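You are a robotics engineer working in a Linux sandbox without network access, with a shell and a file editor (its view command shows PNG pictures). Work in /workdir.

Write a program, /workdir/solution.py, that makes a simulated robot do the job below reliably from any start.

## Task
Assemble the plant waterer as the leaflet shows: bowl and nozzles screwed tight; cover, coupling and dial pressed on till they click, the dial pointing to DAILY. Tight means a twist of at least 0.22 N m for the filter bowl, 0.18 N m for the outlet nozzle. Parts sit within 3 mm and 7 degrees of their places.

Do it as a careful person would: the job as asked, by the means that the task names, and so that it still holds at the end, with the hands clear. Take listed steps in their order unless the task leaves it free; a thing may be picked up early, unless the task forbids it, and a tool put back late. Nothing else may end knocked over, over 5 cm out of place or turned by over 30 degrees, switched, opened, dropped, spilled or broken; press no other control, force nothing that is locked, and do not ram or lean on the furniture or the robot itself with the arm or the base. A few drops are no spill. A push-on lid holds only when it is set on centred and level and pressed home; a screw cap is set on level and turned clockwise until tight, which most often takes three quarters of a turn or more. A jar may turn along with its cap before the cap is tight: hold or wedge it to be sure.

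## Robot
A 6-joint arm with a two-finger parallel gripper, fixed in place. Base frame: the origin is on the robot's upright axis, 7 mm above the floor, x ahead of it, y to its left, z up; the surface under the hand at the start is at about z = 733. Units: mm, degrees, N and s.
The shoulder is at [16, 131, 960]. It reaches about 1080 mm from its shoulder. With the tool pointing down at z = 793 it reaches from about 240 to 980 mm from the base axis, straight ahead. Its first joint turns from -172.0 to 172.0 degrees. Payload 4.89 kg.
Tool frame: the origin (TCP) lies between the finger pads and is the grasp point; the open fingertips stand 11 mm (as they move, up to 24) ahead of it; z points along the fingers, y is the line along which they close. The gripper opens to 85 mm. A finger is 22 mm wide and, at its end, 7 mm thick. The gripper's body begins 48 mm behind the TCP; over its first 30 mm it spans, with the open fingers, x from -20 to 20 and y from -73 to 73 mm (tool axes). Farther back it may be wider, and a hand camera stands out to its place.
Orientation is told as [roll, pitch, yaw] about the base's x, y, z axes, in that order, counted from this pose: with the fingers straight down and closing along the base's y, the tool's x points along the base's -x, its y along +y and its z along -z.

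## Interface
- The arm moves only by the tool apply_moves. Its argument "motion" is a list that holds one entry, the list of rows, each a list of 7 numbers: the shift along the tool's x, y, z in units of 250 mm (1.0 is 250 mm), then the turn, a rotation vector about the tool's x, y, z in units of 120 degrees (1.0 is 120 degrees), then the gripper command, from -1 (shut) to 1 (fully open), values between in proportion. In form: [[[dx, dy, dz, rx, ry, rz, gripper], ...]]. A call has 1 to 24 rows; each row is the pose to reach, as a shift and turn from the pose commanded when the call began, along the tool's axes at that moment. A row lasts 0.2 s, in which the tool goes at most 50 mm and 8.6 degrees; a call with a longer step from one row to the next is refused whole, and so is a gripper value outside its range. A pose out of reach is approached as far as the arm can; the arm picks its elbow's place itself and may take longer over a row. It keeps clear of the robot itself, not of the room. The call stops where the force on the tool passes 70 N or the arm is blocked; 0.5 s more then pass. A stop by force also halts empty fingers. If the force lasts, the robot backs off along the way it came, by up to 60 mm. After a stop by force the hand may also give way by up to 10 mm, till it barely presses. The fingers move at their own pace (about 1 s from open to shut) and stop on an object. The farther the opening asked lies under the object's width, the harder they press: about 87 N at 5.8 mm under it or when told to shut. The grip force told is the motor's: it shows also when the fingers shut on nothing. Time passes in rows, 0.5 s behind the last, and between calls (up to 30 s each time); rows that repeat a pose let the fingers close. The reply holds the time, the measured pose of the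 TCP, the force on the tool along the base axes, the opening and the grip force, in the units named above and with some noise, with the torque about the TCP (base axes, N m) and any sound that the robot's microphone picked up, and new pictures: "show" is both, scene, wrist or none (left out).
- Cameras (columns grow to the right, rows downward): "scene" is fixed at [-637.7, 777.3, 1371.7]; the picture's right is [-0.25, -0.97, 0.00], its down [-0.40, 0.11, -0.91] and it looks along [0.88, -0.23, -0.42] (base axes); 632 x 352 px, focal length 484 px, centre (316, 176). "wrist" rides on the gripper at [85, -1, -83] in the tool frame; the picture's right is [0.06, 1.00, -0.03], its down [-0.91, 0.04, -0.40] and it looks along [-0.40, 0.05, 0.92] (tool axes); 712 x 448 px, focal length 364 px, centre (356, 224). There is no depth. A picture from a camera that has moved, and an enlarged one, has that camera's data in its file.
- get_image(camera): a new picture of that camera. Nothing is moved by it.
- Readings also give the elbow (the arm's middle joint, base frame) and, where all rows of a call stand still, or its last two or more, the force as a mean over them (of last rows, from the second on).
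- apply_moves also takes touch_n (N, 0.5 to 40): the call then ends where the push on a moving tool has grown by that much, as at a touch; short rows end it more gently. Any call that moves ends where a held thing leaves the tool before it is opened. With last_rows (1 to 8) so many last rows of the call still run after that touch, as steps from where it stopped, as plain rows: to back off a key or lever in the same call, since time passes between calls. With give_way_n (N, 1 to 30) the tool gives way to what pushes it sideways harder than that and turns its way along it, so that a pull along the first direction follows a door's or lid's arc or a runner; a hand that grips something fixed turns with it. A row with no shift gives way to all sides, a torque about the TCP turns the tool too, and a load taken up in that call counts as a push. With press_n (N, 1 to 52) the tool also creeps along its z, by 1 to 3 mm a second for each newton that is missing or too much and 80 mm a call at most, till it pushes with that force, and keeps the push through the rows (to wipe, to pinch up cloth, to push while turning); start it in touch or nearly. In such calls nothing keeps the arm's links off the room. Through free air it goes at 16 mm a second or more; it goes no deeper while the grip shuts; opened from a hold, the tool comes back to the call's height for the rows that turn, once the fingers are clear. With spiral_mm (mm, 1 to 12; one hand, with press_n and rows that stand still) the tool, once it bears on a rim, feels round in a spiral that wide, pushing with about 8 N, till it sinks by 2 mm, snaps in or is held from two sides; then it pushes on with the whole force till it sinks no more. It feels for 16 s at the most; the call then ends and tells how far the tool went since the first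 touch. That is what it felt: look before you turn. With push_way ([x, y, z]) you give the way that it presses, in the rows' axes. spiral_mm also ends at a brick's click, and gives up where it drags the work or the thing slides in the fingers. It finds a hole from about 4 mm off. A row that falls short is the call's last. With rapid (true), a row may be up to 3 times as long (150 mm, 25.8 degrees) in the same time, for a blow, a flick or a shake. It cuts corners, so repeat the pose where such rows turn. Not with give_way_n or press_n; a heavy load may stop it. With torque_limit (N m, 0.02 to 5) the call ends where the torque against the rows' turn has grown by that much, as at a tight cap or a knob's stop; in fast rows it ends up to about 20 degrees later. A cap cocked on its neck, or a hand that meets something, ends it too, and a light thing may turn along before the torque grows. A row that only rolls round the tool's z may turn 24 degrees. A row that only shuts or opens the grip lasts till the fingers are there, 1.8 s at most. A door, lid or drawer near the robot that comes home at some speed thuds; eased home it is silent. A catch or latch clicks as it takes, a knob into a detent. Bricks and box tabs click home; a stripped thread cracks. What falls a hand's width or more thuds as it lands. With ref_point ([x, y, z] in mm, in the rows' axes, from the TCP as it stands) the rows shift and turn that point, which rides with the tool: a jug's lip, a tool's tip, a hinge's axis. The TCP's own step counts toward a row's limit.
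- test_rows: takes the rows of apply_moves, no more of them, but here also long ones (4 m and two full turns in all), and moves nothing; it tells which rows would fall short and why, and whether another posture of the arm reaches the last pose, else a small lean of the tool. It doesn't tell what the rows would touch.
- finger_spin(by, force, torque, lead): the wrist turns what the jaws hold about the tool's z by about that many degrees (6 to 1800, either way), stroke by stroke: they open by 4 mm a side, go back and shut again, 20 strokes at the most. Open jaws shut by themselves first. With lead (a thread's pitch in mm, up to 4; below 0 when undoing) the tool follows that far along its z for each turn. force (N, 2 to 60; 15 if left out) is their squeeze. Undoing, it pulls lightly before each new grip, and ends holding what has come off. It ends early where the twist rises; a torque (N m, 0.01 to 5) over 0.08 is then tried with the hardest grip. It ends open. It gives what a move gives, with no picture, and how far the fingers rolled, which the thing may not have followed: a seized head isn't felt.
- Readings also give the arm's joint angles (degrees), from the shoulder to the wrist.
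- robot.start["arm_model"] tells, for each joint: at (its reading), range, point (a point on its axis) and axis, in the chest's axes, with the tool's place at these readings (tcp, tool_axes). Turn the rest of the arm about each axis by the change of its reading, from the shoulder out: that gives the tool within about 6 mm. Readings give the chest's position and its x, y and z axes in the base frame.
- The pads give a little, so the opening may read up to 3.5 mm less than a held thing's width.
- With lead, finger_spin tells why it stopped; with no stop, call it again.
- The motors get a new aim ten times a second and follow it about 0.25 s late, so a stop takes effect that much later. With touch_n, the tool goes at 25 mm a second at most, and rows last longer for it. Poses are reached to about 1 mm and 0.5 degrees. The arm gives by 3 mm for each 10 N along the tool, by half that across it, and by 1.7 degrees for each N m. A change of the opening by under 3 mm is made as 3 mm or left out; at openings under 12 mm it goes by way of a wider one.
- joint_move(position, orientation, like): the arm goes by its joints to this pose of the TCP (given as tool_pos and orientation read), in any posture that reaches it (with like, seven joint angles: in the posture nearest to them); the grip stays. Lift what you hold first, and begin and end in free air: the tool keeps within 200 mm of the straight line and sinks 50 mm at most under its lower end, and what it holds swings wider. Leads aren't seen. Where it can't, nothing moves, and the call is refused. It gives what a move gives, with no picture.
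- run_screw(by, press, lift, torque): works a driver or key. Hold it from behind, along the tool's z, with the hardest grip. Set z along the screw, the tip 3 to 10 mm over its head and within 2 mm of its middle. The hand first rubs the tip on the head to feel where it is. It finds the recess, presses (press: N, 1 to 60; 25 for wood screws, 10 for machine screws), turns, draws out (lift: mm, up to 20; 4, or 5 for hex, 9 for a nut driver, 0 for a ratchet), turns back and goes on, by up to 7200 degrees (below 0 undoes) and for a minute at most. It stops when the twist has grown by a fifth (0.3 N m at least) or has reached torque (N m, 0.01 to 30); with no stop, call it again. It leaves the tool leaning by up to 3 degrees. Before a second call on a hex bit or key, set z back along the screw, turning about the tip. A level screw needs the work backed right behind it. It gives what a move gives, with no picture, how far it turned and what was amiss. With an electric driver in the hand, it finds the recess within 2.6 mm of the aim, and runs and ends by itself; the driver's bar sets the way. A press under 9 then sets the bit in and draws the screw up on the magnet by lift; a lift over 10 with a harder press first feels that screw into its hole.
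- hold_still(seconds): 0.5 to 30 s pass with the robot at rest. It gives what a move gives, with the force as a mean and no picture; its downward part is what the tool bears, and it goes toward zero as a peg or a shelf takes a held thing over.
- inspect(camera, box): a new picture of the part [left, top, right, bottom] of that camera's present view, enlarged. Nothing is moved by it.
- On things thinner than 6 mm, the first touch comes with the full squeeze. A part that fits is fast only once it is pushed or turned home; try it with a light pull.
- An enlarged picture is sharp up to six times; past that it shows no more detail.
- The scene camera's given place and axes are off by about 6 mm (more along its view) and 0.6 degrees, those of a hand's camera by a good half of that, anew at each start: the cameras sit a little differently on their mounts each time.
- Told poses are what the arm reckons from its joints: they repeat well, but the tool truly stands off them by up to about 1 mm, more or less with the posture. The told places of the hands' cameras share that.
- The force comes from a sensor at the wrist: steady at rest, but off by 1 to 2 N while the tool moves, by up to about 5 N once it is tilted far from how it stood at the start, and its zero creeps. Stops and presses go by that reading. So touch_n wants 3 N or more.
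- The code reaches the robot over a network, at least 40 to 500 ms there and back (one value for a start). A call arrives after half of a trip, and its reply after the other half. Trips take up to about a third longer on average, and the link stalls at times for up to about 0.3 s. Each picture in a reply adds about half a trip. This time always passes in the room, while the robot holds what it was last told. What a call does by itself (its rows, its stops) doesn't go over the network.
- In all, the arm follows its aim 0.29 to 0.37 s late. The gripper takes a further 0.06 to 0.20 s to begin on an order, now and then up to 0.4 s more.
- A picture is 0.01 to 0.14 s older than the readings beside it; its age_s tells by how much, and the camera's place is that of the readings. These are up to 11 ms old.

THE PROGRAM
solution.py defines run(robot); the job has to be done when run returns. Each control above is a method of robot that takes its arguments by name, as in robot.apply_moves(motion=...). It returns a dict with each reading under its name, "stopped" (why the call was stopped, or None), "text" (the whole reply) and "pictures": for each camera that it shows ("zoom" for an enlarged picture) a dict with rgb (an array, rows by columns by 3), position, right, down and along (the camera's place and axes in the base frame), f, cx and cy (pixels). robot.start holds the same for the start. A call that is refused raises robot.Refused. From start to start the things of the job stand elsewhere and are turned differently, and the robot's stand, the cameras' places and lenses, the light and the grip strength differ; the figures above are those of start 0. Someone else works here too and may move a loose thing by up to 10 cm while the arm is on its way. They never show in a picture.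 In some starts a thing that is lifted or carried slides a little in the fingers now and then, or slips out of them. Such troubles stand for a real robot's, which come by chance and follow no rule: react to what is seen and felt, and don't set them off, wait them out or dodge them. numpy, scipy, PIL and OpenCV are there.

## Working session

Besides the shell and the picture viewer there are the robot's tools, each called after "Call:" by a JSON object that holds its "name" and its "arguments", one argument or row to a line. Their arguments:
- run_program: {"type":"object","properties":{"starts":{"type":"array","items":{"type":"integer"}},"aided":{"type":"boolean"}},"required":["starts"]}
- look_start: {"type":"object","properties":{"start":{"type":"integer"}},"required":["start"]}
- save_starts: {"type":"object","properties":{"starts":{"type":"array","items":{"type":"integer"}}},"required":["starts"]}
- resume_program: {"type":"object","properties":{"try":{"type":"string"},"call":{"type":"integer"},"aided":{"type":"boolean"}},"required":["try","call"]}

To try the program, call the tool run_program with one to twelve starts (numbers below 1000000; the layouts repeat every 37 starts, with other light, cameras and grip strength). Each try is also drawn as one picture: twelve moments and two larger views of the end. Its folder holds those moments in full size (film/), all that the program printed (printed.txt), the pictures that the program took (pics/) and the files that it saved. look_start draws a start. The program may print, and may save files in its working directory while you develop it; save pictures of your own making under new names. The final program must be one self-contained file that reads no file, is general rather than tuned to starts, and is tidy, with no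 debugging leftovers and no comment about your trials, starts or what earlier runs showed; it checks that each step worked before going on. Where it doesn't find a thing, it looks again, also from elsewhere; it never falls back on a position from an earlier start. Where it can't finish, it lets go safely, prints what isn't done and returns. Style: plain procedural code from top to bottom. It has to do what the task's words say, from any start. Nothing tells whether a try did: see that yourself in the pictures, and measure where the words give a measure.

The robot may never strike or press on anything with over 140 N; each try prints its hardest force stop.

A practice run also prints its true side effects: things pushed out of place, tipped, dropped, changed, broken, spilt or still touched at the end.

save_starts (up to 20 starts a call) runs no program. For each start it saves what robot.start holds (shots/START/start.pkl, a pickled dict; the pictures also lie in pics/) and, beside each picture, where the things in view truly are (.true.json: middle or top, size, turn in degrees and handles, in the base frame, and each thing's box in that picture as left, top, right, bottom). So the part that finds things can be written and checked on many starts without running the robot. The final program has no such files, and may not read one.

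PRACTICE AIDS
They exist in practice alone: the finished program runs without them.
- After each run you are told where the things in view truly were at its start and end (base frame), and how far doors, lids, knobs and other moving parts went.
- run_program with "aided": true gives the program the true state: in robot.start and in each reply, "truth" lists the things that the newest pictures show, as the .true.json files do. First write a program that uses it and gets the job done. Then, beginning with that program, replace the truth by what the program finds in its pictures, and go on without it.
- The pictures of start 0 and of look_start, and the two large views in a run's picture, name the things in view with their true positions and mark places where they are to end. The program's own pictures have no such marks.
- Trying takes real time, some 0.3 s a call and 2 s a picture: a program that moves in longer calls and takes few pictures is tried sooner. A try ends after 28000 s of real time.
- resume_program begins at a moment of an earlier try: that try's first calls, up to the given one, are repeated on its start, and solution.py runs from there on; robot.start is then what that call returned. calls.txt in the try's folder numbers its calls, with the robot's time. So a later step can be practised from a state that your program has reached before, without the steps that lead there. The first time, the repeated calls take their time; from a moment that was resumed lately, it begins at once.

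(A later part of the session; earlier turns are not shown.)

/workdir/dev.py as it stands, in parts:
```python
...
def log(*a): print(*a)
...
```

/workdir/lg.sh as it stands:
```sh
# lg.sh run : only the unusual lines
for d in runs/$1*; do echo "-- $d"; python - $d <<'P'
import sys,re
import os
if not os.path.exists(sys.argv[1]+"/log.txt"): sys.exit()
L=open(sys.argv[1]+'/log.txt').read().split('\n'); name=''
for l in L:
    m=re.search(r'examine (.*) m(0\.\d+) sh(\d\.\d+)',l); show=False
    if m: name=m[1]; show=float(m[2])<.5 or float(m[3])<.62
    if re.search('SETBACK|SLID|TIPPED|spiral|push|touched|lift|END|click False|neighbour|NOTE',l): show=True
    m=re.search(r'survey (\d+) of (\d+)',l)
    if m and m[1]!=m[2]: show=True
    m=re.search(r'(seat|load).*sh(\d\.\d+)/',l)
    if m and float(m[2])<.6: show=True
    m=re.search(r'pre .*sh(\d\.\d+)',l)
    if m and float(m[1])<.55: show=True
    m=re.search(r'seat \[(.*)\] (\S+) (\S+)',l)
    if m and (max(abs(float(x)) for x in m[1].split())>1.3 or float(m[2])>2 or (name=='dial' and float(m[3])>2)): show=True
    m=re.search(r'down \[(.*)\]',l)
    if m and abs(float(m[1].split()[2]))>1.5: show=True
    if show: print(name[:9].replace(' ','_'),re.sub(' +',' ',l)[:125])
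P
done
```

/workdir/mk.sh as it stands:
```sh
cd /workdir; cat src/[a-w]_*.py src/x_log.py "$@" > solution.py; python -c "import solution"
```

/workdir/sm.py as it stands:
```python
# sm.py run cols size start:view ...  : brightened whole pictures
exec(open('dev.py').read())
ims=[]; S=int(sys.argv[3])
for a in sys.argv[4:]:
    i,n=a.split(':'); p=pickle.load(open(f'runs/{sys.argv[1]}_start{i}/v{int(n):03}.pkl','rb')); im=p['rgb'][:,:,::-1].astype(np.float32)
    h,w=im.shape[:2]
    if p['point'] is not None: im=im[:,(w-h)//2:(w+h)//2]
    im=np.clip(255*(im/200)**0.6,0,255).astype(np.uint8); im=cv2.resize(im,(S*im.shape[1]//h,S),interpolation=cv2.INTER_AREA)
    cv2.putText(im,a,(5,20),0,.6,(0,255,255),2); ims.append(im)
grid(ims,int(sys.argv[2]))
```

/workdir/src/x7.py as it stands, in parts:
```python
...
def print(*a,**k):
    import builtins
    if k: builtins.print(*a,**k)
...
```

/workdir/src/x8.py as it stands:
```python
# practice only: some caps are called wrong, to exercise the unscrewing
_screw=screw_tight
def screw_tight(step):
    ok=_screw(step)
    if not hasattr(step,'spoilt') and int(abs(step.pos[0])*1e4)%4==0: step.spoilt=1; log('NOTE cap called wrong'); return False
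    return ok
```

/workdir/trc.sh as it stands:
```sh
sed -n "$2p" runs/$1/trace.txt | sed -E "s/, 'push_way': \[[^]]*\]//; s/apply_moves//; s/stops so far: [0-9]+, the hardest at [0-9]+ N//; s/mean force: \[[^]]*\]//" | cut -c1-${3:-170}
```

Call:
{"name": "run_program", "arguments": {
  "starts": [38,40,41,42,47,52]
}}

```text
start 38: the program ran to its end; ended at 3198 s after 1096 calls; force stops 0; side effects: none; picture: runs/030_start38/film.png
truly, at the start (base frame, mm): filter seal middle [157.0, 675.0, 759.0], turned 91.0 degrees; filter screen middle [558.0, 285.0, 762.0], turned 140.0 degrees; timer battery middle [167.0, 831.0, 763.0], turned 154.0 degrees; timer battery middle [130.0, 771.0, 768.0], turned -62.0 degrees; blue dripper middle [266.0, 445.0, 749.0], turned 98.0 degrees; red dripper middle [121.0, 490.0, 749.0], turned 75.0 degrees; yellow dripper middle [84.0, 529.0, 749.0], turned -137.0 degrees; white dripper middle [262.0, 751.0, 749.0], turned 74.0 degrees; filter bowl middle [184.0, 537.0, 759.0], turned -16.0 degrees; battery cover middle [461.0, 259.0, 756.0], turned -168.0 degrees; timer dial middle [580.0, 135.0, 747.0], turned -42.0 degrees; hose coupling middle [424.0, 622.0, 753.0], turned -162.0 degrees; outlet nozzle middle [375.0, 752.0, 751.0], turned -93.0 degrees; outlet nozzle middle [700.0, 392.0, 751.0], turned -9.0 degrees; outlet nozzle middle [540.0, 569.0, 751.0], turned 113.0 degrees; outlet nozzle middle [772.0, 327.0, 751.0], turned 34.0 degrees
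truly, at the end (base frame, mm): filter seal middle [266.0, 591.0, 777.0], turned 33.0 degrees; filter bowl middle [266.0, 591.0, 812.0], turned 2.0 degrees; battery cover middle [320.0, 545.0, 809.0], turned 140.0 degrees; timer dial middle [363.0, 510.0, 785.0], turned -40.0 degrees; hose coupling middle [222.0, 627.0, 803.0], turned 175.0 degrees; outlet nozzle middle [439.0, 447.0, 796.0], turned 81.0 degrees; outlet nozzle middle [477.0, 416.0, 796.0], turned 120.0 degrees; outlet nozzle middle [401.0, 479.0, 796.0], turned 52.0 degrees; outlet nozzle middle [515.0, 384.0, 796.0], turned -100.0 degrees; parts block middle [116.0, 707.0, 751.0], turned -72.0 degrees
Setback: the nozzle does not sit right
Setback: the nozzle does not sit right
The waterer is assembled.

start 40: the program ran to its end; ended at 3118 s after 1087 calls; force stops 0; side effects: none; picture: runs/030_start40/film.png
truly, at the start (base frame, mm): filter seal middle [384.0, 751.0, 759.0], turned 139.0 degrees; filter screen middle [528.0, 273.0, 762.0], turned -164.0 degrees; timer battery middle [329.0, 509.0, 762.0], turned -130.0 degrees; timer battery middle [306.0, 817.0, 768.0], turned 100.0 degrees; blue dripper middle [543.0, 880.0, 748.0], turned 136.0 degrees; red dripper middle [513.0, 790.0, 748.0], turned -24.0 degrees; yellow dripper middle [494.0, 401.0, 748.0], turned 14.0 degrees; white dripper middle [528.0, 666.0, 748.0], turned -119.0 degrees; filter bowl middle [673.0, 175.0, 758.0], turned -85.0 degrees; battery cover middle [624.0, 609.0, 756.0], turned -120.0 degrees; timer dial middle [893.0, 161.0, 747.0], turned -38.0 degrees; hose coupling middle [217.0, 649.0, 752.0], turned -106.0 degrees; outlet nozzle middle [684.0, 577.0, 751.0], turned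 -106.0 degrees; outlet nozzle middle [630.0, 849.0, 751.0], turned 45.0 degrees; outlet nozzle middle [729.0, 477.0, 751.0], turned -40.0 degrees; outlet nozzle middle [840.0, 195.0, 751.0], turned 111.0 degrees
truly, at the end (base frame, mm): filter seal middle [477.0, 573.0, 777.0], turned 48.0 degrees; filter bowl middle [477.0, 574.0, 811.0], turned 8.0 degrees; battery cover middle [530.0, 526.0, 809.0], turned 138.0 degrees; hose coupling middle [435.0, 612.0, 803.0], turned -154.0 degrees; outlet nozzle middle [717.0, 359.0, 796.0], turned 133.0 degrees; outlet nozzle middle [680.0, 391.0, 796.0], turned 65.0 degrees; outlet nozzle middle [607.0, 457.0, 796.0], turned -148.0 degrees; outlet nozzle middle [644.0, 424.0, 796.0], turned 84.0 degrees; parts block middle [330.0, 756.0, 751.0], turned -38.0 degrees; glazed planter middle [498.0, 1005.0, 810.0], turned -27.0 degrees
Setback: the nozzle is not where it was
Setback: the nozzle does not sit right
The waterer is assembled.

start 41: the program ran to its end; ended at 3195 s after 1154 calls; force stops 0; side effects: none; picture: runs/030_start41/film.png
truly, at the start (base frame, mm): filter seal middle [358.0, 712.0, 763.0], turned -41.0 degrees; filter screen middle [857.0, 30.0, 767.0], turned 162.0 degrees; timer battery middle [241.0, 650.0, 767.0], turned 33.0 degrees; timer battery middle [303.0, 795.0, 772.0], turned -131.0 degrees; blue dripper middle [143.0, 640.0, 753.0], turned 89.0 degrees; red dripper middle [317.0, 510.0, 753.0], turned 84.0 degrees; yellow dripper middle [379.0, 413.0, 753.0], turned -19.0 degrees; white dripper middle [224.0, 682.0, 753.0], turned -99.0 degrees; filter bowl middle [408.0, 78.0, 763.0], turned 38.0 degrees; battery cover middle [668.0, 409.0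, 761.0], turned -178.0 degrees; timer dial middle [742.0, 421.0, 752.0], turned -59.0 degrees; hose coupling middle [616.0, 487.0, 757.0], turned -100.0 degrees; outlet nozzle middle [559.0, 582.0, 755.0], turned 10.0 degrees; outlet nozzle middle [484.0, 543.0, 755.0], turned -128.0 degrees; outlet nozzle middle [511.0, 156.0, 755.0], turned 79.0 degrees; outlet nozzle middle [827.0, 199.0, 755.0], turned 51.0 degrees
truly, at the end (base frame, mm): filter seal middle [400.0, 498.0, 781.0], turned -114.0 degrees; filter bowl middle [400.0, 498.0, 815.0], turned 8.0 degrees; battery cover middle [444.0, 444.0, 813.0], turned 129.0 degrees; timer dial middle [478.0, 402.0, 789.0], turned -51.0 degrees; hose coupling middle [364.0, 541.0, 807.0], turned 178.0 degrees; outlet nozzle middle [570.0, 289.0, 800.0], turned 30.0 degrees; outlet nozzle middle [600.0, 252.0, 800.0], turned -134.0 degrees; outlet nozzle middle [539.0, 327.0, 800.0], turned -114.0 degrees; outlet nozzle middle [508.0, 364.0, 800.0], turned -43.0 degrees; parts block middle [308.0, 730.0, 755.0], turned -55.0 degrees; leaflet middle [780.0, 634.0, 874.0], turned -51.0 degrees
Setback: the bowl does not sit right
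Setback: the fingers have missed the red dripper
Setback: the nozzle does not sit right
The waterer is assembled.

start 42: the program ran to its end; ended at 3508 s after 1272 calls; force stops 0; side effects: none; picture: runs/030_start42/film.png
truly, at the start (base frame, mm): filter seal middle [437.0, 801.0, 757.0], turned -60.0 degrees; filter screen middle [769.0, 201.0, 760.0], turned -178.0 degrees; timer battery middle [303.0, 703.0, 760.0], turned -51.0 degrees; timer battery middle [390.0, 894.0, 766.0], turned -60.0 degrees; blue dripper middle [630.0, 831.0, 746.0], turned -45.0 degrees; red dripper middle [474.0, 705.0, 746.0], turned 146.0 degrees; yellow dripper middle [402.0, 567.0, 746.0], turned 24.0 degrees; white dripper middle [523.0, 739.0, 746.0], turned -131.0 degrees; filter bowl middle [581.0, 251.0, 756.0], turned -77.0 degrees; battery cover middle [477.0, 391.0, 754.0], turned 62.0 degrees; timer dial middle [701.0, 519.0, 744.0], turned -155.0 degrees; hose coupling middle [523.0, 850.0, 750.0], turned 65.0 degrees; outlet nozzle middle [644.0, 687.0, 748.0], turned 109.0 degrees; outlet nozzle middle [566.0, 787.0, 748.0], turned 60.0 degrees; outlet nozzle middle [631.0, 615.0, 748.0], turned -104.0 degrees; outlet nozzle middle [728.0, 420.0, 748.0], turned -51.0 degrees
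truly, at the end (base frame, mm): filter seal middle [475.0, 621.0, 775.0], turned -138.0 degrees; filter bowl middle [475.0, 620.0, 811.0], turned 137.0 degrees; battery cover middle [523.0, 565.0, 808.0], turned -49.0 degrees; timer dial middle [559.0, 522.0, 783.0], turned -49.0 degrees; hose coupling middle [437.0, 665.0, 802.0], turned -177.0 degrees; outlet nozzle middle [592.0, 484.0, 795.0], turned 59.0 degrees; outlet nozzle middle [658.0, 407.0, 795.0], turned -118.0 degrees; outlet nozzle middle [625.0, 445.0, 795.0], turned 111.0 degrees; outlet nozzle middle [691.0, 368.0, 795.0], turned -69.0 degrees; parts block middle [389.0, 826.0, 748.0], turned -60.0 degrees
Setback: the bowl does not sit right
Setback: the nozzle does not sit right
Setback: the nozzle is not where it was
The waterer is assembled.

start 47: the program ran to its end; ended at 3041 s after 1075 calls; force stops 0; side effects: none; picture: runs/030_start47/film.png
truly, at the start (base frame, mm): filter seal middle [299.0, 713.0, 750.0], turned -40.0 degrees; filter screen middle [792.0, 364.0, 753.0], turned 40.0 degrees; timer battery middle [199.0, 461.0, 754.0], turned -109.0 degrees; timer battery middle [226.0, 780.0, 759.0], turned -40.0 degrees; blue dripper middle [457.0, 592.0, 740.0], turned 109.0 degrees; red dripper middle [242.0, 576.0, 740.0], turned -153.0 degrees; yellow dripper middle [391.0, 318.0, 740.0], turned -137.0 degrees; white dripper middle [294.0, 848.0, 740.0], turned -20.0 degrees; filter bowl middle [794.0, 134.0, 750.0], turned -121.0 degrees; battery cover middle [636.0, -66.0, 747.0], turned -154.0 degrees; timer dial middle [887.0, 129.0, 738.0], turned -12.0 degrees; hose coupling middle [631.0, 440.0, 744.0], turned -110.0 degrees; outlet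 nozzle middle [512.0, 190.0, 742.0], turned 160.0 degrees; outlet nozzle middle [922.0, 326.0, 742.0], turned 111.0 degrees; outlet nozzle middle [564.0, 496.0, 742.0], turned 172.0 degrees; outlet nozzle middle [570.0, 151.0, 742.0], turned -3.0 degrees
truly, at the end (base frame, mm): filter seal middle [414.0, 494.0, 768.0], turned -135.0 degrees; filter bowl middle [414.0, 494.0, 802.0], turned 8.0 degrees; battery cover middle [463.0, 444.0, 799.0], turned 135.0 degrees; timer dial middle [501.0, 406.0, 776.0], turned -46.0 degrees; hose coupling middle [375.0, 533.0, 793.0], turned 61.0 degrees; outlet nozzle middle [637.0, 269.0, 786.0], turned -127.0 degrees; outlet nozzle middle [535.0, 372.0, 786.0], turned -99.0 degrees; outlet nozzle middle [569.0, 337.0, 786.0], turned -36.0 degrees; outlet nozzle middle [603.0, 303.0, 786.0], turned -150.0 degrees; parts block middle [248.0, 719.0, 742.0], turned -40.0 degrees; leaflet middle [758.0, 659.0, 871.0], turned -40.0 degrees
Setback: the nozzle is not where it was
Setback: the nozzle does not sit right
The waterer is assembled.

start 52: the program ran to its end; ended at 2741 s after 1011 calls; force stops 0; side effects: none; picture: runs/030_start52/film.png
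truly, at the start (base frame, mm): filter seal middle [353.0, 657.0, 767.0], turned -55.0 degrees; filter screen middle [787.0, -23.0, 770.0], turned -50.0 degrees; timer battery middle [420.0, 794.0, 770.0], turned 130.0 degrees; timer battery middle [299.0, 744.0, 776.0], turned -55.0 degrees; blue dripper middle [458.0, 368.0, 753.0], turned 135.0 degrees; red dripper middle [465.0, 810.0, 756.0], turned 74.0 degrees; yellow dripper middle [571.0, 651.0, 756.0], turned -10.0 degrees; white dripper middle [512.0, 622.0, 756.0], turned -110.0 degrees; filter bowl middle [433.0, 180.0, 766.0], turned 113.0 degrees; battery cover middle [941.0, 239.0, 764.0], turned 117.0 degrees; timer dial middle [809.0, 104.0, 755.0], turned 67.0 degrees; hose coupling middle [170.0, 650.0, 761.0], turned -131.0 degrees; outlet nozzle middle [729.0, 302.0, 759.0], turned 65.0 degrees; outlet nozzle middle [543.0, 212.0, 759.0], turned 104.0 degrees; outlet nozzle middle [581.0, 570.0, 759.0], turned 12.0 degrees; outlet nozzle middle [536.0, 30.0, 759.0], turned 95.0 degrees
truly, at the end (base frame, mm): filter seal middle [434.0, 499.0, 785.0], turned -140.0 degrees; filter bowl middle [433.0, 499.0, 820.0], turned -17.0 degrees; battery cover middle [479.0, 443.0, 818.0], turned -51.0 degrees; timer dial middle [514.0, 401.0, 793.0], turned -50.0 degrees; hose coupling middle [397.0, 543.0, 811.0], turned -170.0 degrees; outlet nozzle middle [608.0, 286.0, 804.0], turned 142.0 degrees; outlet nozzle middle [640.0, 247.0, 804.0], turned -38.0 degrees; outlet nozzle middle [545.0, 362.0, 804.0], turned 19.0 degrees; outlet nozzle middle [577.0, 324.0, 804.0], turned 162.0 degrees; parts block middle [304.0, 678.0, 759.0], turned -55.0 degrees
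Setback: the nozzle does not sit right
The waterer is assembled.
```

```bash
cd /workdir; sh lg.sh 030 | grep -v "END\|spiral\|sit right" | cut -c1-110; grep -h -B2 "NOTE unscrew" runs/030_start41/log.txt | cut -c1-200 | head -3
```

```text
-- runs/030_start38
nozzle 142c544 NOTE cap called wrong
nozzle 145c560 NOTE unscrew [-0.0 -0.5 12.3] 23.6
nozzle 148c577 seat [0.2 -0.7 0.8] 0.0 0.0 sh0.19/0.19
nozzle 229c870 NOTE cap called wrong
nozzle 232c885 NOTE unscrew [-0.7 -0.1 12.6] 23.9
nozzle 235c902 seat [-0.2 -2.8 -0.8] 0.0 0.1 sh0.18/0.18
-- runs/030_start40
nozzle 140c515 pick lean45 hold9 w24 play4 c6.3+0.0+1.1 roll-0 pre [0.3 0.3 0.0] sh0.01
nozzle 140c515 SETBACK the nozzle is not where it was
nozzle 142c522 seat [-0.1 -0.0 -0.4] 0.0 0.0 sh0.32/0.32
nozzle 171c606 load [0.1 0.6 -1.4] [0.0 1.1 0.3] sh0.91/0.91 f48 SLID 
nozzle 184c653 examine nozzle m0.43 sh0.90 [-1.1 0.9 0.1] z 0.1 tilt 90
nozzle 235c860 NOTE cap called wrong
nozzle 238c875 NOTE unscrew [-0.3 0.3 12.1] 24.4
nozzle 241c891 seat [0.2 -0.2 0.4] 0.0 0.0 sh0.26/0.26
-- runs/030_start41
bowl 64c233 NOTE cap called wrong
bowl 66c241 seat [-0.1 0.0 1.6] 0.0 0.1 sh0.75/0.75
bowl 67c248 NOTE unscrew [0.2 -0.3 17.1] 38.0
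bowl 68c253 load [-2.4 0.3 4.5] [-0.2 -4.3 0.0] sh0.45/0.71 f51 SLID TIPPED
bowl 70c265 seat [0.5 0.5 0.1] 0.0 0.0 sh0.41/0.41
bowl 93c327 load [0.1 0.3 -1.8] [0.0 -0.4 0.0] sh0.68/0.68 f52 SLID 
red_dripp 137c507 SETBACK the fingers have missed the red dripper
red_dripp 139c514 seat [0.4 -0.1 -0.2] 0.0 0.0 sh0.54/0.54
nozzle 202c737 NOTE cap called wrong
nozzle 205c754 NOTE unscrew [0.1 -0.0 11.8] 23.6
nozzle 208c771 seat [4.7 2.1 2.0] 8.9 8.5 sh0.24/0.24
nozzle 261c945 load [0.4 0.2 -2.0] [-0.0 2.4 -0.2] sh0.91/0.91 f59 SLID 
-- runs/030_start42
screen 46c156 examine screen m0.49 sh0.89 [0.6 0.5 -1.1] z -1.1 tilt 0
bowl 64c234 NOTE cap called wrong
bowl 67c250 NOTE unscrew [0.1 1.3 15.8] 39.6
bowl 68c257 load [-0.7 0.6 5.1] [-0.3 -4.3 -0.1] sh0.51/0.70 f53 SLID TIPPED
bowl 68c259 down [0.5 -0.0 1.6]
bowl 70c268 seat [-0.2 -0.5 1.7] 0.0 0.0 sh0.37/0.37
nozzle 192c730 load [-0.1 -0.2 1.8] [-0.0 2.0 0.0] sh0.90/0.90 f54 SLID 
nozzle 199c761 NOTE cap called wrong
nozzle 202c777 NOTE unscrew [-0.5 0.2 11.9] 25.2
nozzle 203c785 load [0.9 -0.2 1.4] [-0.1 -1.6 -0.0] sh0.92/0.92 f54 SLID 
nozzle 205c796 seat [-0.0 -0.1 0.8] 0.0 0.0 sh0.21/0.21
nozzle 231c865 pick lean0 hold16 w25 play4 c2.6+0.0+0.0 roll0 pre [0.0 0.0 0.0] sh0.00
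nozzle 231c865 SETBACK the nozzle is not where it was
nozzle 233c872 seat [1.4 -5.3 0.8] 8.8 2.0 sh0.26/0.26
-- runs/030_start47
screen 48c163 load [-1.5 0.3 -1.1] [0.0 -0.0 0.0] sh0.86/0.86 f59 SLID 
battery 75c274 seat [-0.4 -0.4 1.6] 0.0 0.0 sh0.97/0.97
nozzle 155c582 pick lean90 hold20 w24 play4 c2.1+0.0+0.0 roll-0 pre [-0.1 0.4 -0.0] sh0.00
nozzle 155c582 SETBACK the nozzle is not where it was
nozzle 157c589 seat [3.5 -2.8 0.2] 9.3 7.4 sh0.34/0.34
nozzle 227c844 NOTE cap called wrong
nozzle 230c860 NOTE unscrew [-0.8 -0.0 12.3] 24.1
nozzle 233c877 seat [2.8 -2.8 0.5] 7.6 5.7 sh0.32/0.32
-- runs/030_start52
nozzle 148c576 NOTE cap called wrong
nozzle 151c592 NOTE unscrew [-0.4 0.2 12.5] 24.7
nozzle 152c598 load [0.4 0.2 1.3] [0.1 -0.1 0.0] sh0.97/0.97 f44 SLID 
nozzle 154c609 seat [-0.2 -0.2 -0.2] 0.0 0.0 sh0.19/0.19
nozzle 190c719 examine nozzle m0.42 sh0.87 [-0.9 -0.0 -0.0] z -0.0 tilt 90
nozzle 192c733 load [-0.2 -0.3 -1.7] [-0.0 1.3 -0.2] sh0.88/0.88 f40 SLID 
nozzle 220c837 examine nozzle m0.48 sh0.93 [-0.4 -0.3 0.2] z 0.2 tilt 90
67c247   spin [398.9 497.5 848.2] None mean force: [0.72, 0.18, -0.1] | fingers rolled: -691.0 | strokes: 6
67c248   spin [399.4 497.5 859.7] 'it has come off its thread and is still held' fingers rolled: -710.0 | strokes: 5 | stopped: it has come off its thread and is still held
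67c248 NOTE unscrew [0.2 -0.3 17.1] 38.0
```

```bash
cd /workdir && grep -E "^(13[3-7]|15[4-9]|16[0-2])c" runs/030_start41/log.txt | cut -c1-140; sh trc.sh 030_start41 502,507 160; python sm.py 030 4 280 41:134 41:136 41:137
```

```text
136c498 examine red dripper m0.78 sh0.88 [-0.8 -0.2 0.1] z 0.1 tilt 0
137c502 pick lean0 hold4 w14 play4 c10.0+0.9+0.9 roll0 pre [0.2 0.1 0.0] sh0.96
137c505   grip w-5.1 f0 err [-0.1 0.4 -0.0] F [1.8 -1.3 0.0] s0.1
137c507 SETBACK the fingers have missed the red dripper
156c557 leaflet 80 -145 275 281 -0.002
156c557 survey 10 of 10
160c568 examine red dripper m0.74 sh0.92 [-0.6 -0.1 0.0] z 0.0 tilt 90
161c573 pick lean60 hold5 w14 play4 c9.1+0.4+0.3 roll-0 pre [-0.0 -0.2 -0.0] sh0.90
161c577   grip w-0.3 f56 err [-0.6 -0.7 -0.5] F [2.6 -2.0 3.4] s0.5
162c581   load [0.5 0.2 0.1] [-0.0 1.1 -0.0] sh0.77/0.77 f57  
162c583   down [0.4 -0.6 0.1]
502 inspect  
503   5 [316.4, 510.2, 827.6] [0.1, 0.3, 34.3] [1.9, -0.8, -0.4] [0.11, 0.3, -0.01] 22.4 0.1 
504  {'touch_n': 4.0} 20 [316.3, 510.6, 782.7] [0.1, 0.3, 34.3] [1.8, -1.1, 0.4] [0.16, 0.27, -0.01] 22.4 0.0 
505   3 [316.3, 510.6, 782.7] [0.1, 0.3, 34.3] [1.8, -1.3, 0.0] [0.18, 0.28, -0.02] 8.8 0.0 
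506   3 [316.2, 510.6, 782.7] [0.1, 0.3, 34.3] [1.9, -1.3, 0.1] [0.19, 0.29, -0.01] 21.6 0.1 
507   8 [316.3, 510.2, 827.6] [0.1, 0.3, 34.3] [1.5, -1.2, -0.7] [0.17, 0.25, -0.02] 21.6 0.1 
```

View /workdir/v/a.png

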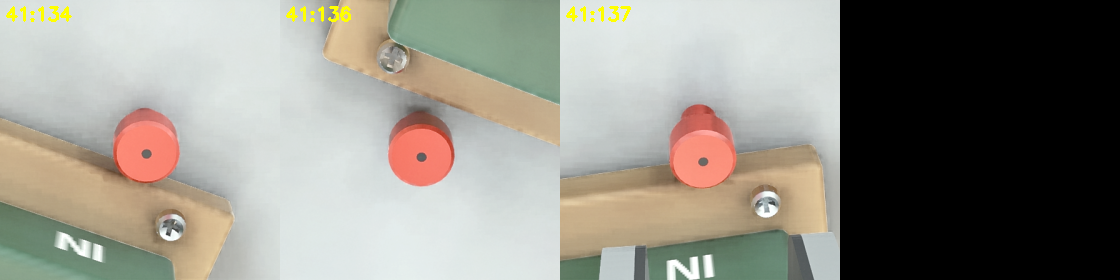

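```bash
cd /workdir && sh mk.sh
```

```text
(no output)
```

Call:
{"name": "run_program", "arguments": {
  "starts": [18,19,20,21,22,23]
}}

```text
start 18: the program ran to its end; ended at 2302 s after 930 calls; force stops 1, the hardest at 70 N; side effects: none; picture: runs/031_start18/film.png
truly, at the start (base frame, mm): filter seal middle [445.0, 595.0, 768.0], turned 92.0 degrees; filter screen middle [795.0, 102.0, 771.0], turned 140.0 degrees; timer battery middle [610.0, 487.0, 771.0], turned 163.0 degrees; timer battery middle [437.0, 697.0, 777.0], turned -124.0 degrees; blue dripper middle [254.0, 435.0, 758.0], turned -138.0 degrees; red dripper middle [560.0, 538.0, 758.0], turned -38.0 degrees; yellow dripper middle [602.0, 722.0, 758.0], turned -130.0 degrees; white dripper middle [442.0, 337.0, 758.0], turned 23.0 degrees; filter bowl middle [629.0, -12.0, 767.0], turned -97.0 degrees; battery cover middle [599.0, 179.0, 765.0], turned -62.0 degrees; timer dial middle [937.0, 114.0, 756.0], turned 145.0 degrees; hose coupling middle [671.0, 441.0, 762.0], turned 0.0 degrees; outlet nozzle middle [737.0, 325.0, 760.0], turned 122.0 degrees; outlet nozzle middle [598.0, 574.0, 760.0], turned 92.0 degrees; outlet nozzle middle [729.0, 116.0, 760.0], turned 46.0 degrees; outlet nozzle middle [820.0, 265.0, 760.0], turned 41.0 degrees
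truly, at the end (base frame, mm): filter seal middle [510.0, 450.0, 786.0], turned 43.0 degrees; filter bowl middle [509.0, 450.0, 820.0], turned 33.0 degrees; battery cover middle [557.0, 398.0, 818.0], turned 133.0 degrees; timer dial middle [594.0, 358.0, 794.0], turned -48.0 degrees; hose coupling middle [471.0, 492.0, 812.0], turned 56.0 degrees; outlet nozzle middle [693.0, 249.0, 805.0], turned -153.0 degrees; outlet nozzle middle [627.0, 322.0, 805.0], turned -33.0 degrees; outlet nozzle middle [727.0, 213.0, 805.0], turned 170.0 degrees; outlet nozzle middle [660.0, 286.0, 805.0], turned 121.0 degrees; parts block middle [410.0, 638.0, 760.0], turned -85.0 degrees; leaflet middle [865.0, 608.0, 876.0], turned -50.0 degrees
Setback: the dial is not where it was
The waterer is assembled.

start 19: the program ran to its end; ended at 2354 s after 874 calls; force stops 0; side effects: none; picture: runs/031_start19/film.png
truly, at the start (base frame, mm): filter seal middle [352.0, 742.0, 762.0], turned 106.0 degrees; filter screen middle [896.0, 419.0, 766.0], turned 99.0 degrees; timer battery middle [537.0, 833.0, 766.0], turned -53.0 degrees; timer battery middle [329.0, 844.0, 772.0], turned -158.0 degrees; blue dripper middle [337.0, 559.0, 752.0], turned 99.0 degrees; red dripper middle [305.0, 483.0, 752.0], turned -36.0 degrees; yellow dripper middle [375.0, 466.0, 752.0], turned 107.0 degrees; white dripper middle [448.0, 872.0, 752.0], turned 34.0 degrees; filter bowl middle [645.0, 676.0, 762.0], turned 23.0 degrees; battery cover middle [785.0, 403.0, 760.0], turned -152.0 degrees; timer dial middle [960.0, 337.0, 750.0], turned -127.0 degrees; hose coupling middle [806.0, 281.0, 756.0], turned -133.0 degrees; outlet nozzle middle [563.0, 575.0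, 754.0], turned 49.0 degrees; outlet nozzle middle [469.0, 366.0, 754.0], turned 87.0 degrees; outlet nozzle middle [556.0, 312.0, 754.0], turned 101.0 degrees; outlet nozzle middle [233.0, 560.0, 754.0], turned -66.0 degrees
truly, at the end (base frame, mm): filter seal middle [458.0, 593.0, 781.0], turned 41.0 degrees; filter bowl middle [458.0, 593.0, 816.0], turned -107.0 degrees; battery cover middle [505.0, 538.0, 814.0], turned 130.0 degrees; timer dial middle [541.0, 495.0, 789.0], turned -51.0 degrees; hose coupling middle [420.0, 638.0, 808.0], turned -158.0 degrees; outlet nozzle middle [671.0, 340.0, 801.0], turned 128.0 degrees; outlet nozzle middle [606.0, 417.0, 801.0], turned -172.0 degrees; outlet nozzle middle [638.0, 379.0, 801.0], turned -170.0 degrees; outlet nozzle middle [573.0, 456.0, 801.0], turned -4.0 degrees; parts block middle [312.0, 779.0, 754.0], turned -74.0 degrees; leaflet middle [805.0, 760.0, 882.0], turned -49.0 degrees
The waterer is assembled.

start 20: the program ran to its end; ended at 2188 s after 883 calls; force stops 0; side effects: none; picture: runs/031_start20/film.png
truly, at the start (base frame, mm): filter seal middle [439.0, 556.0, 751.0], turned 100.0 degrees; filter screen middle [450.0, 254.0, 754.0], turned -121.0 degrees; timer battery middle [511.0, 649.0, 755.0], turned 130.0 degrees; timer battery middle [400.0, 655.0, 760.0], turned -30.0 degrees; blue dripper middle [572.0, 627.0, 741.0], turned -31.0 degrees; red dripper middle [544.0, 452.0, 741.0], turned -7.0 degrees; yellow dripper middle [254.0, 475.0, 741.0], turned -110.0 degrees; white dripper middle [553.0, 715.0, 741.0], turned 57.0 degrees; filter bowl middle [805.0, -75.0, 751.0], turned -59.0 degrees; battery cover middle [409.0, 217.0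, 748.0], turned 166.0 degrees; timer dial middle [657.0, 483.0, 740.0], turned 97.0 degrees; hose coupling middle [742.0, 422.0, 745.0], turned -64.0 degrees; outlet nozzle middle [831.0, 85.0, 743.0], turned -141.0 degrees; outlet nozzle middle [940.0, -46.0, 743.0], turned 121.0 degrees; outlet nozzle middle [658.0, 386.0, 743.0], turned -143.0 degrees; outlet nozzle middle [841.0, 231.0, 743.0], turned 24.0 degrees
truly, at the end (base frame, mm): filter seal middle [511.0, 404.0, 769.0], turned 36.0 degrees; filter bowl middle [511.0, 404.0, 803.0], turned 116.0 degrees; battery cover middle [555.0, 350.0, 800.0], turned -51.0 degrees; timer dial middle [589.0, 309.0, 777.0], turned -51.0 degrees; hose coupling middle [475.0, 447.0, 794.0], turned 52.0 degrees; outlet nozzle middle [619.0, 272.0, 787.0], turned 32.0 degrees; outlet nozzle middle [681.0, 197.0, 787.0], turned 40.0 degrees; outlet nozzle middle [711.0, 160.0, 787.0], turned -147.0 degrees; outlet nozzle middle [650.0, 234.0, 787.0], turned -20.0 degrees; parts block middle [404.0, 594.0, 743.0], turned -80.0 degrees; leaflet middle [814.0, 594.0, 866.0], turned -49.0 degrees
The waterer is assembled.

start 21: the program ran to its end; ended at 2506 s after 900 calls; force stops 0; side effects: none; picture: runs/031_start21/film.png
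truly, at the start (base frame, mm): filter seal middle [431.0, 756.0, 766.0], turned -56.0 degrees; filter screen middle [836.0, 269.0, 770.0], turned 164.0 degrees; timer battery middle [539.0, 624.0, 770.0], turned 28.0 degrees; timer battery middle [378.0, 835.0, 775.0], turned -162.0 degrees; blue dripper middle [698.0, 651.0, 756.0], turned 61.0 degrees; red dripper middle [387.0, 591.0, 756.0], turned 112.0 degrees; yellow dripper middle [584.0, 679.0, 756.0], turned 115.0 degrees; white dripper middle [336.0, 600.0, 756.0], turned -5.0 degrees; filter bowl middle [195.0, 668.0, 766.0], turned -55.0 degrees; battery cover middle [828.0, 405.0, 764.0], turned -137.0 degrees; timer dial middle [947.0, 423.0, 755.0], turned 25.0 degrees; hose coupling middle [749.0, 99.0, 760.0], turned 43.0 degrees; outlet nozzle middle [720.0, 528.0, 758.0], turned -12.0 degrees; outlet nozzle middle [711.0, 157.0, 758.0], turned 148.0 degrees; outlet nozzle middle [478.0, 701.0, 758.0], turned 11.0 degrees; outlet nozzle middle [766.0, 196.0, 758.0], turned 80.0 degrees
truly, at the end (base frame, mm): filter seal middle [481.0, 545.0, 784.0], turned 83.0 degrees; filter bowl middle [481.0, 545.0, 818.0], turned 152.0 degrees; battery cover middle [531.0, 497.0, 816.0], turned 136.0 degrees; timer dial middle [570.0, 460.0, 792.0], turned -44.0 degrees; hose coupling middle [440.0, 583.0, 810.0], turned -148.0 degrees; outlet nozzle middle [605.0, 426.0, 803.0], turned 2.0 degrees; outlet nozzle middle [675.0, 360.0, 803.0], turned -5.0 degrees; outlet nozzle middle [710.0, 326.0, 803.0], turned -24.0 degrees; outlet nozzle middle [640.0, 393.0, 803.0], turned -76.0 degrees; parts block middle [387.0, 772.0, 758.0], turned -51.0 degrees; leaflet middle [755.0, 814.0, 870.0], turned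 -48.0 degrees
The waterer is assembled.

start 22: the program ran to its end; ended at 2535 s after 946 calls; force stops 0; side effects: none; picture: runs/031_start22/film.png
truly, at the start (base frame, mm): filter seal middle [234.0, 687.0, 753.0], turned -62.0 degrees; filter screen middle [741.0, 508.0, 756.0], turned 164.0 degrees; timer battery middle [275.0, 816.0, 756.0], turned 33.0 degrees; timer battery middle [192.0, 776.0, 762.0], turned -62.0 degrees; blue dripper middle [56.0, 664.0, 742.0], turned 122.0 degrees; red dripper middle [92.0, 841.0, 742.0], turned -105.0 degrees; yellow dripper middle [165.0, 926.0, 742.0], turned -59.0 degrees; white dripper middle [437.0, 790.0, 742.0], turned -11.0 degrees; filter bowl middle [924.0, 276.0, 752.0], turned 20.0 degrees; battery cover middle [631.0, 278.0, 750.0], turned -165.0 degrees; timer dial middle [754.0, 173.0, 741.0], turned 18.0 degrees; hose coupling middle [363.0, 424.0, 747.0], turned 30.0 degrees; outlet nozzle middle [402.0, 693.0, 745.0], turned -112.0 degrees; outlet nozzle middle [642.0, 574.0, 745.0], turned -134.0 degrees; outlet nozzle middle [563.0, 675.0, 745.0], turned 106.0 degrees; outlet nozzle middle [819.0, 358.0, 745.0], turned -46.0 degrees
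truly, at the end (base frame, mm): filter seal middle [356.0, 573.0, 770.0], turned -131.0 degrees; filter bowl middle [356.0, 573.0, 804.0], turned 105.0 degrees; battery cover middle [408.0, 527.0, 802.0], turned 139.0 degrees; timer dial middle [448.0, 491.0, 778.0], turned -42.0 degrees; hose coupling middle [315.0, 609.0, 796.0], turned -168.0 degrees; outlet nozzle middle [556.0, 395.0, 789.0], turned -105.0 degrees; outlet nozzle middle [520.0, 427.0, 789.0], turned -82.0 degrees; outlet nozzle middle [592.0, 364.0, 789.0], turned -71.0 degrees; outlet nozzle middle [484.0, 459.0, 789.0], turned -53.0 degrees; parts block middle [189.0, 712.0, 745.0], turned -62.0 degrees; leaflet middle [709.0, 764.0, 866.0], turned -39.0 degrees
The waterer is assembled.

start 23: the program ran to its end; ended at 2101 s after 827 calls; force stops 0; side effects: none; picture: runs/031_start23/film.png
truly, at the start (base frame, mm): filter seal middle [278.0, 591.0, 770.0], turned 129.0 degrees; filter screen middle [631.0, 507.0, 773.0], turned -48.0 degrees; timer battery middle [342.0, 827.0, 774.0], turned 60.0 degrees; timer battery middle [215.0, 673.0, 779.0], turned 145.0 degrees; blue dripper middle [419.0, 376.0, 759.0], turned 162.0 degrees; red dripper middle [314.0, 668.0, 759.0], turned -93.0 degrees; yellow dripper middle [112.0, 422.0, 759.0], turned -108.0 degrees; white dripper middle [351.0, 683.0, 759.0], turned -139.0 degrees; filter bowl middle [779.0, 306.0, 770.0], turned 178.0 degrees; battery cover middle [811.0, 32.0, 767.0], turned -9.0 degrees; timer dial middle [671.0, 440.0, 758.0], turned 52.0 degrees; hose coupling middle [114.0, 718.0, 764.0], turned 151.0 degrees; outlet nozzle middle [834.0, 358.0, 762.0], turned 95.0 degrees;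 outlet nozzle middle [887.0, 235.0, 762.0], turned 140.0 degrees; outlet nozzle middle [642.0, 108.0, 762.0], turned -161.0 degrees; outlet nozzle middle [545.0, 263.0, 762.0], turned 167.0 degrees
truly, at the end (base frame, mm): filter seal middle [397.0, 507.0, 788.0], turned 51.0 degrees; filter bowl middle [397.0, 507.0, 824.0], turned 40.0 degrees; battery cover middle [454.0, 462.0, 821.0], turned 142.0 degrees; timer dial middle [498.0, 428.0, 797.0], turned -39.0 degrees; hose coupling middle [351.0, 543.0, 815.0], turned -151.0 degrees; outlet nozzle middle [537.0, 397.0, 808.0], turned 28.0 degrees; outlet nozzle middle [616.0, 335.0, 808.0], turned 88.0 degrees; outlet nozzle middle [577.0, 366.0, 808.0], turned 87.0 degrees; outlet nozzle middle [655.0, 304.0, 808.0], turned 91.0 degrees; parts block middle [225.0, 607.0, 762.0], turned -52.0 degrees; glazed planter middle [336.0, 961.0, 817.0], turned 3.0 degrees
The waterer is assembled.
```

```bash
cd /workdir && sh lg.sh 031 | grep -v "END\|spiral" | cut -c1-100; grep -n -m1 -B3 "passed its limit" runs/031_start18/trace.txt | sed -E "s/, 'push_way': \[[^]]*\]//" | cut -c1-230; grep -h " click " runs/0{29,30,31}*/log.txt | awk '{print $3,$4}' | sort | uniq -c
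```

```text
-- runs/031_start18
dial 200c765 pick lean0 hold12 w28 play4 c3.7+0.0+1.4 roll0 pre [0.0 0.0 0.0] sh0.00
dial 200c765 SETBACK the dial is not where it was
dial 202c772 seat [-0.4 0.5 4.0] 0.0 152.9 sh0.19/0.19
-- runs/031_start19
-- runs/031_start20
bowl 63c227 load [0.9 0.3 0.7] [0.0 -0.1 0.0] sh0.82/0.82 f62 SLID 
nozzle 192c732 load [0.3 0.2 -1.9] [0.0 3.2 0.1] sh0.85/0.85 f60 SLID TIPPED
nozzle 192c734 down [0.3 0.2 1.6]
-- runs/031_start21
seal 41c102 down [0.2 -0.1 -2.6]
seal 46c117 touched [0.3 -0.0 -4.2]
-- runs/031_start22
screen 48c166 load [-0.6 0.1 2.4] [0.0 -0.0 0.0] sh0.84/0.84 f49 SLID 
bowl 57c204 load [1.2 -0.1 0.4] [-0.1 -0.0 -0.6] sh0.68/0.68 f49 SLID 
nozzle 168c642 load [1.7 -0.1 -0.2] [0.0 1.2 0.0] sh0.87/0.87 f49 SLID 
nozzle 189c721 load [1.3 0.1 0.3] [0.0 1.0 0.0] sh0.85/0.85 f48 SLID 
nozzle 195c744 load [0.9 -0.1 0.8] [0.1 -0.3 0.0] sh0.94/0.94 f55 SLID 
nozzle 204c780 load [1.6 0.2 -0.2] [-0.0 1.3 -0.1] sh0.89/0.89 f56 SLID 
-- runs/031_start23
bowl 57c202 load [1.5 0.4 -0.1] [0.0 0.3 0.1] sh0.78/0.78 f20 SLID 
bowl 57c204 down [-0.3 0.1 1.7]
nozzle 133c497 examine nozzle m0.39 sh0.95 [-1.3 -0.2 0.3] z 0.3 tilt 90
nozzle 150c567 load [0.6 0.3 -2.4] [0.0 0.8 0.2] sh0.91/0.91 f20 SLID 
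nozzle 163c615 examine nozzle m0.42 sh0.94 [-1.8 -0.5 0.5] z 0.5 tilt 90
nozzle 178c672 examine nozzle m0.48 sh0.91 [-1.4 0.3 0.1] z 0.1 tilt 90
130-130 apply_moves {'touch_n': 4.0} 15 [509.4, 450.4, 817.8] [0.2, -0.1, 87.5] [-1.4, 0.1, 1.1] [-0.01, -0.21, 0.01] 33.6 0.0 stopped in row 12: the force on the tool changed by as much as was asked; the commanded pose now lies o
131-131 apply_moves {'press_n': 12} 8 [509.7, 451.2, 814.0] [-0.1, -0.3, 87.5] [-0.7, -0.2, 10.2] [0.01, -0.14, 0.02] 34.0 0.4 mean force: [-1.27, -0.37, 8.17]
132-132 apply_moves {'press_n': 24} 8 [510.1, 451.2, 810.5] [0.1, -0.2, 87.5] [-3.1, -2.9, 23.1] [0.0, 0.13, 0.02] 35.5 4.0 mean force: [-2.83, -2.09, 20.27]
133:133 apply_moves {'press_n': 2} 8 [509.6, 451.4, 811.0] [0.2, 0.0, 87.5] [-2.2, -2.3, 3.5] [-0.03, -0.18, -0.02] 33.6 0.0 mean force: [-1.7, -1.6, 15.64] | stops so far: 1, the hardest at 70 N | stopped in row 4: the force on t
      1 False 52
     14 True 12
     13 True 25
     14 True 40
     11 True 52
```

```bash
cd /workdir && cat > marg.py <<'E'
import glob,re,sys,pickle,collections,numpy as np
from types import SimpleNamespace
D=collections.defaultdict(list)
for d in sorted(glob.glob('runs/0*_start*')):
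    if int(d[5:8])<int(sys.argv[1]): continue
    try: L=open(d+'/log.txt').read().split('\n')
    except: continue
    s=d.split('start')[1]; first=True; name=''
    for k,l in enumerate(L):
        m=re.search(r'^(\d+)c\d+ examine (.*) m(\d\.\d+) sh(\d\.\d+)',l)
        if m:
            name=m[2]; D[name,'ex'].append((float(m[3]),s)); D[name,'sh'].append((float(m[4]),s))
            if first:
                first=False
                for q in pickle.load(open(f'{d}/v{int(m[1])-1:03}.pkl','rb'))['world']['loose']:
                    if hasattr(q,'match'): D[q.name,'sur'].append((round(float(q.match),2),s))
        m=re.search(r'seat .*/(\d\.\d+)',l)
        if m and re.search('home|click|seal|press',L[k-1]) and 'SETB' not in L[k-1]+L[k+1]: D[name,'seat'].append((float(m[1]),s))
        m=re.search(r'pre .*sh(\d\.\d+)',l)
        if m and 'SETB' not in L[k+1]: D[name,'pre'].append((float(m[1]),s))
for n in sorted({k[0] for k in D}):
    print(n[:8].ljust(8),*[t+' '+' '.join(f'{int(100*a)}({b})' for a,b in sorted(D[n,t])[:2]) for t in('sur','ex','sh','pre','seat')],sep=' | ')
E
python marg.py 28; python sm.py 031 3 400 23:130 23:132 23:133
```

```text
battery  | sur 60(22) 67(12) | ex 70(12) 71(38) | sh 83(12) 85(43) | pre 73(12) 77(22) | seat 84(12) 85(12)
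blue dri | sur 64(22) 64(52) | ex 65(14) 73(52) | sh 84(37) 85(52) | pre 81(14) 85(18) | seat 86(12) 90(18)
bowl     | sur 75(23) 77(18) | ex 72(12) 73(39) | sh 56(39) 63(18) | pre 62(14) 62(43) | seat 59(14) 65(12)
coupling | sur 52(22) 53(40) | ex 56(40) 57(39) | sh 74(23) 76(16) | pre 70(42) 72(41) | seat 68(14) 68(23)
cover    | sur 69(39) 74(37) | ex 66(39) 73(16) | sh 87(12) 92(13) | pre 84(12) 84(42) | seat 78(40) 83(52)
dial     | sur 56(22) 60(40) | ex 56(40) 61(22) | sh 86(14) 87(37) | pre 87(16) 87(22) | seat 84(22) 86(42)
nozzle   | sur 48(23) 49(23) | ex 39(23) 42(23) | sh 74(13) 74(19) | pre 71(40) 73(22) | seat 76(19) 78(16)
red drip | sur 57(39) 60(22) | ex 72(20) 74(41) | sh 86(12) 86(41) | pre 83(23) 87(12) | seat 89(40) 89(41)
screen   | sur 55(12) 55(42) | ex 49(42) 51(43) | sh 82(40) 87(12) | pre 83(22) 85(12) | seat 86(40) 89(12)
seal     | sur 60(14) 61(22) | ex 61(14) 73(23) | sh 67(14) 87(20) | pre 56(14) 85(23) | seat 77(40) 84(18)
white dr | sur 50(22) 52(16) | ex 60(16) 68(16) | sh 80(17) 81(47) | pre 78(41) 80(13) | seat 72(19) 81(40)
yellow d | sur 50(22) 61(18) | ex 78(22) 79(12) | sh 84(40) 85(52) | pre 84(14) 86(23) | seat 85(12) 88(23)
```

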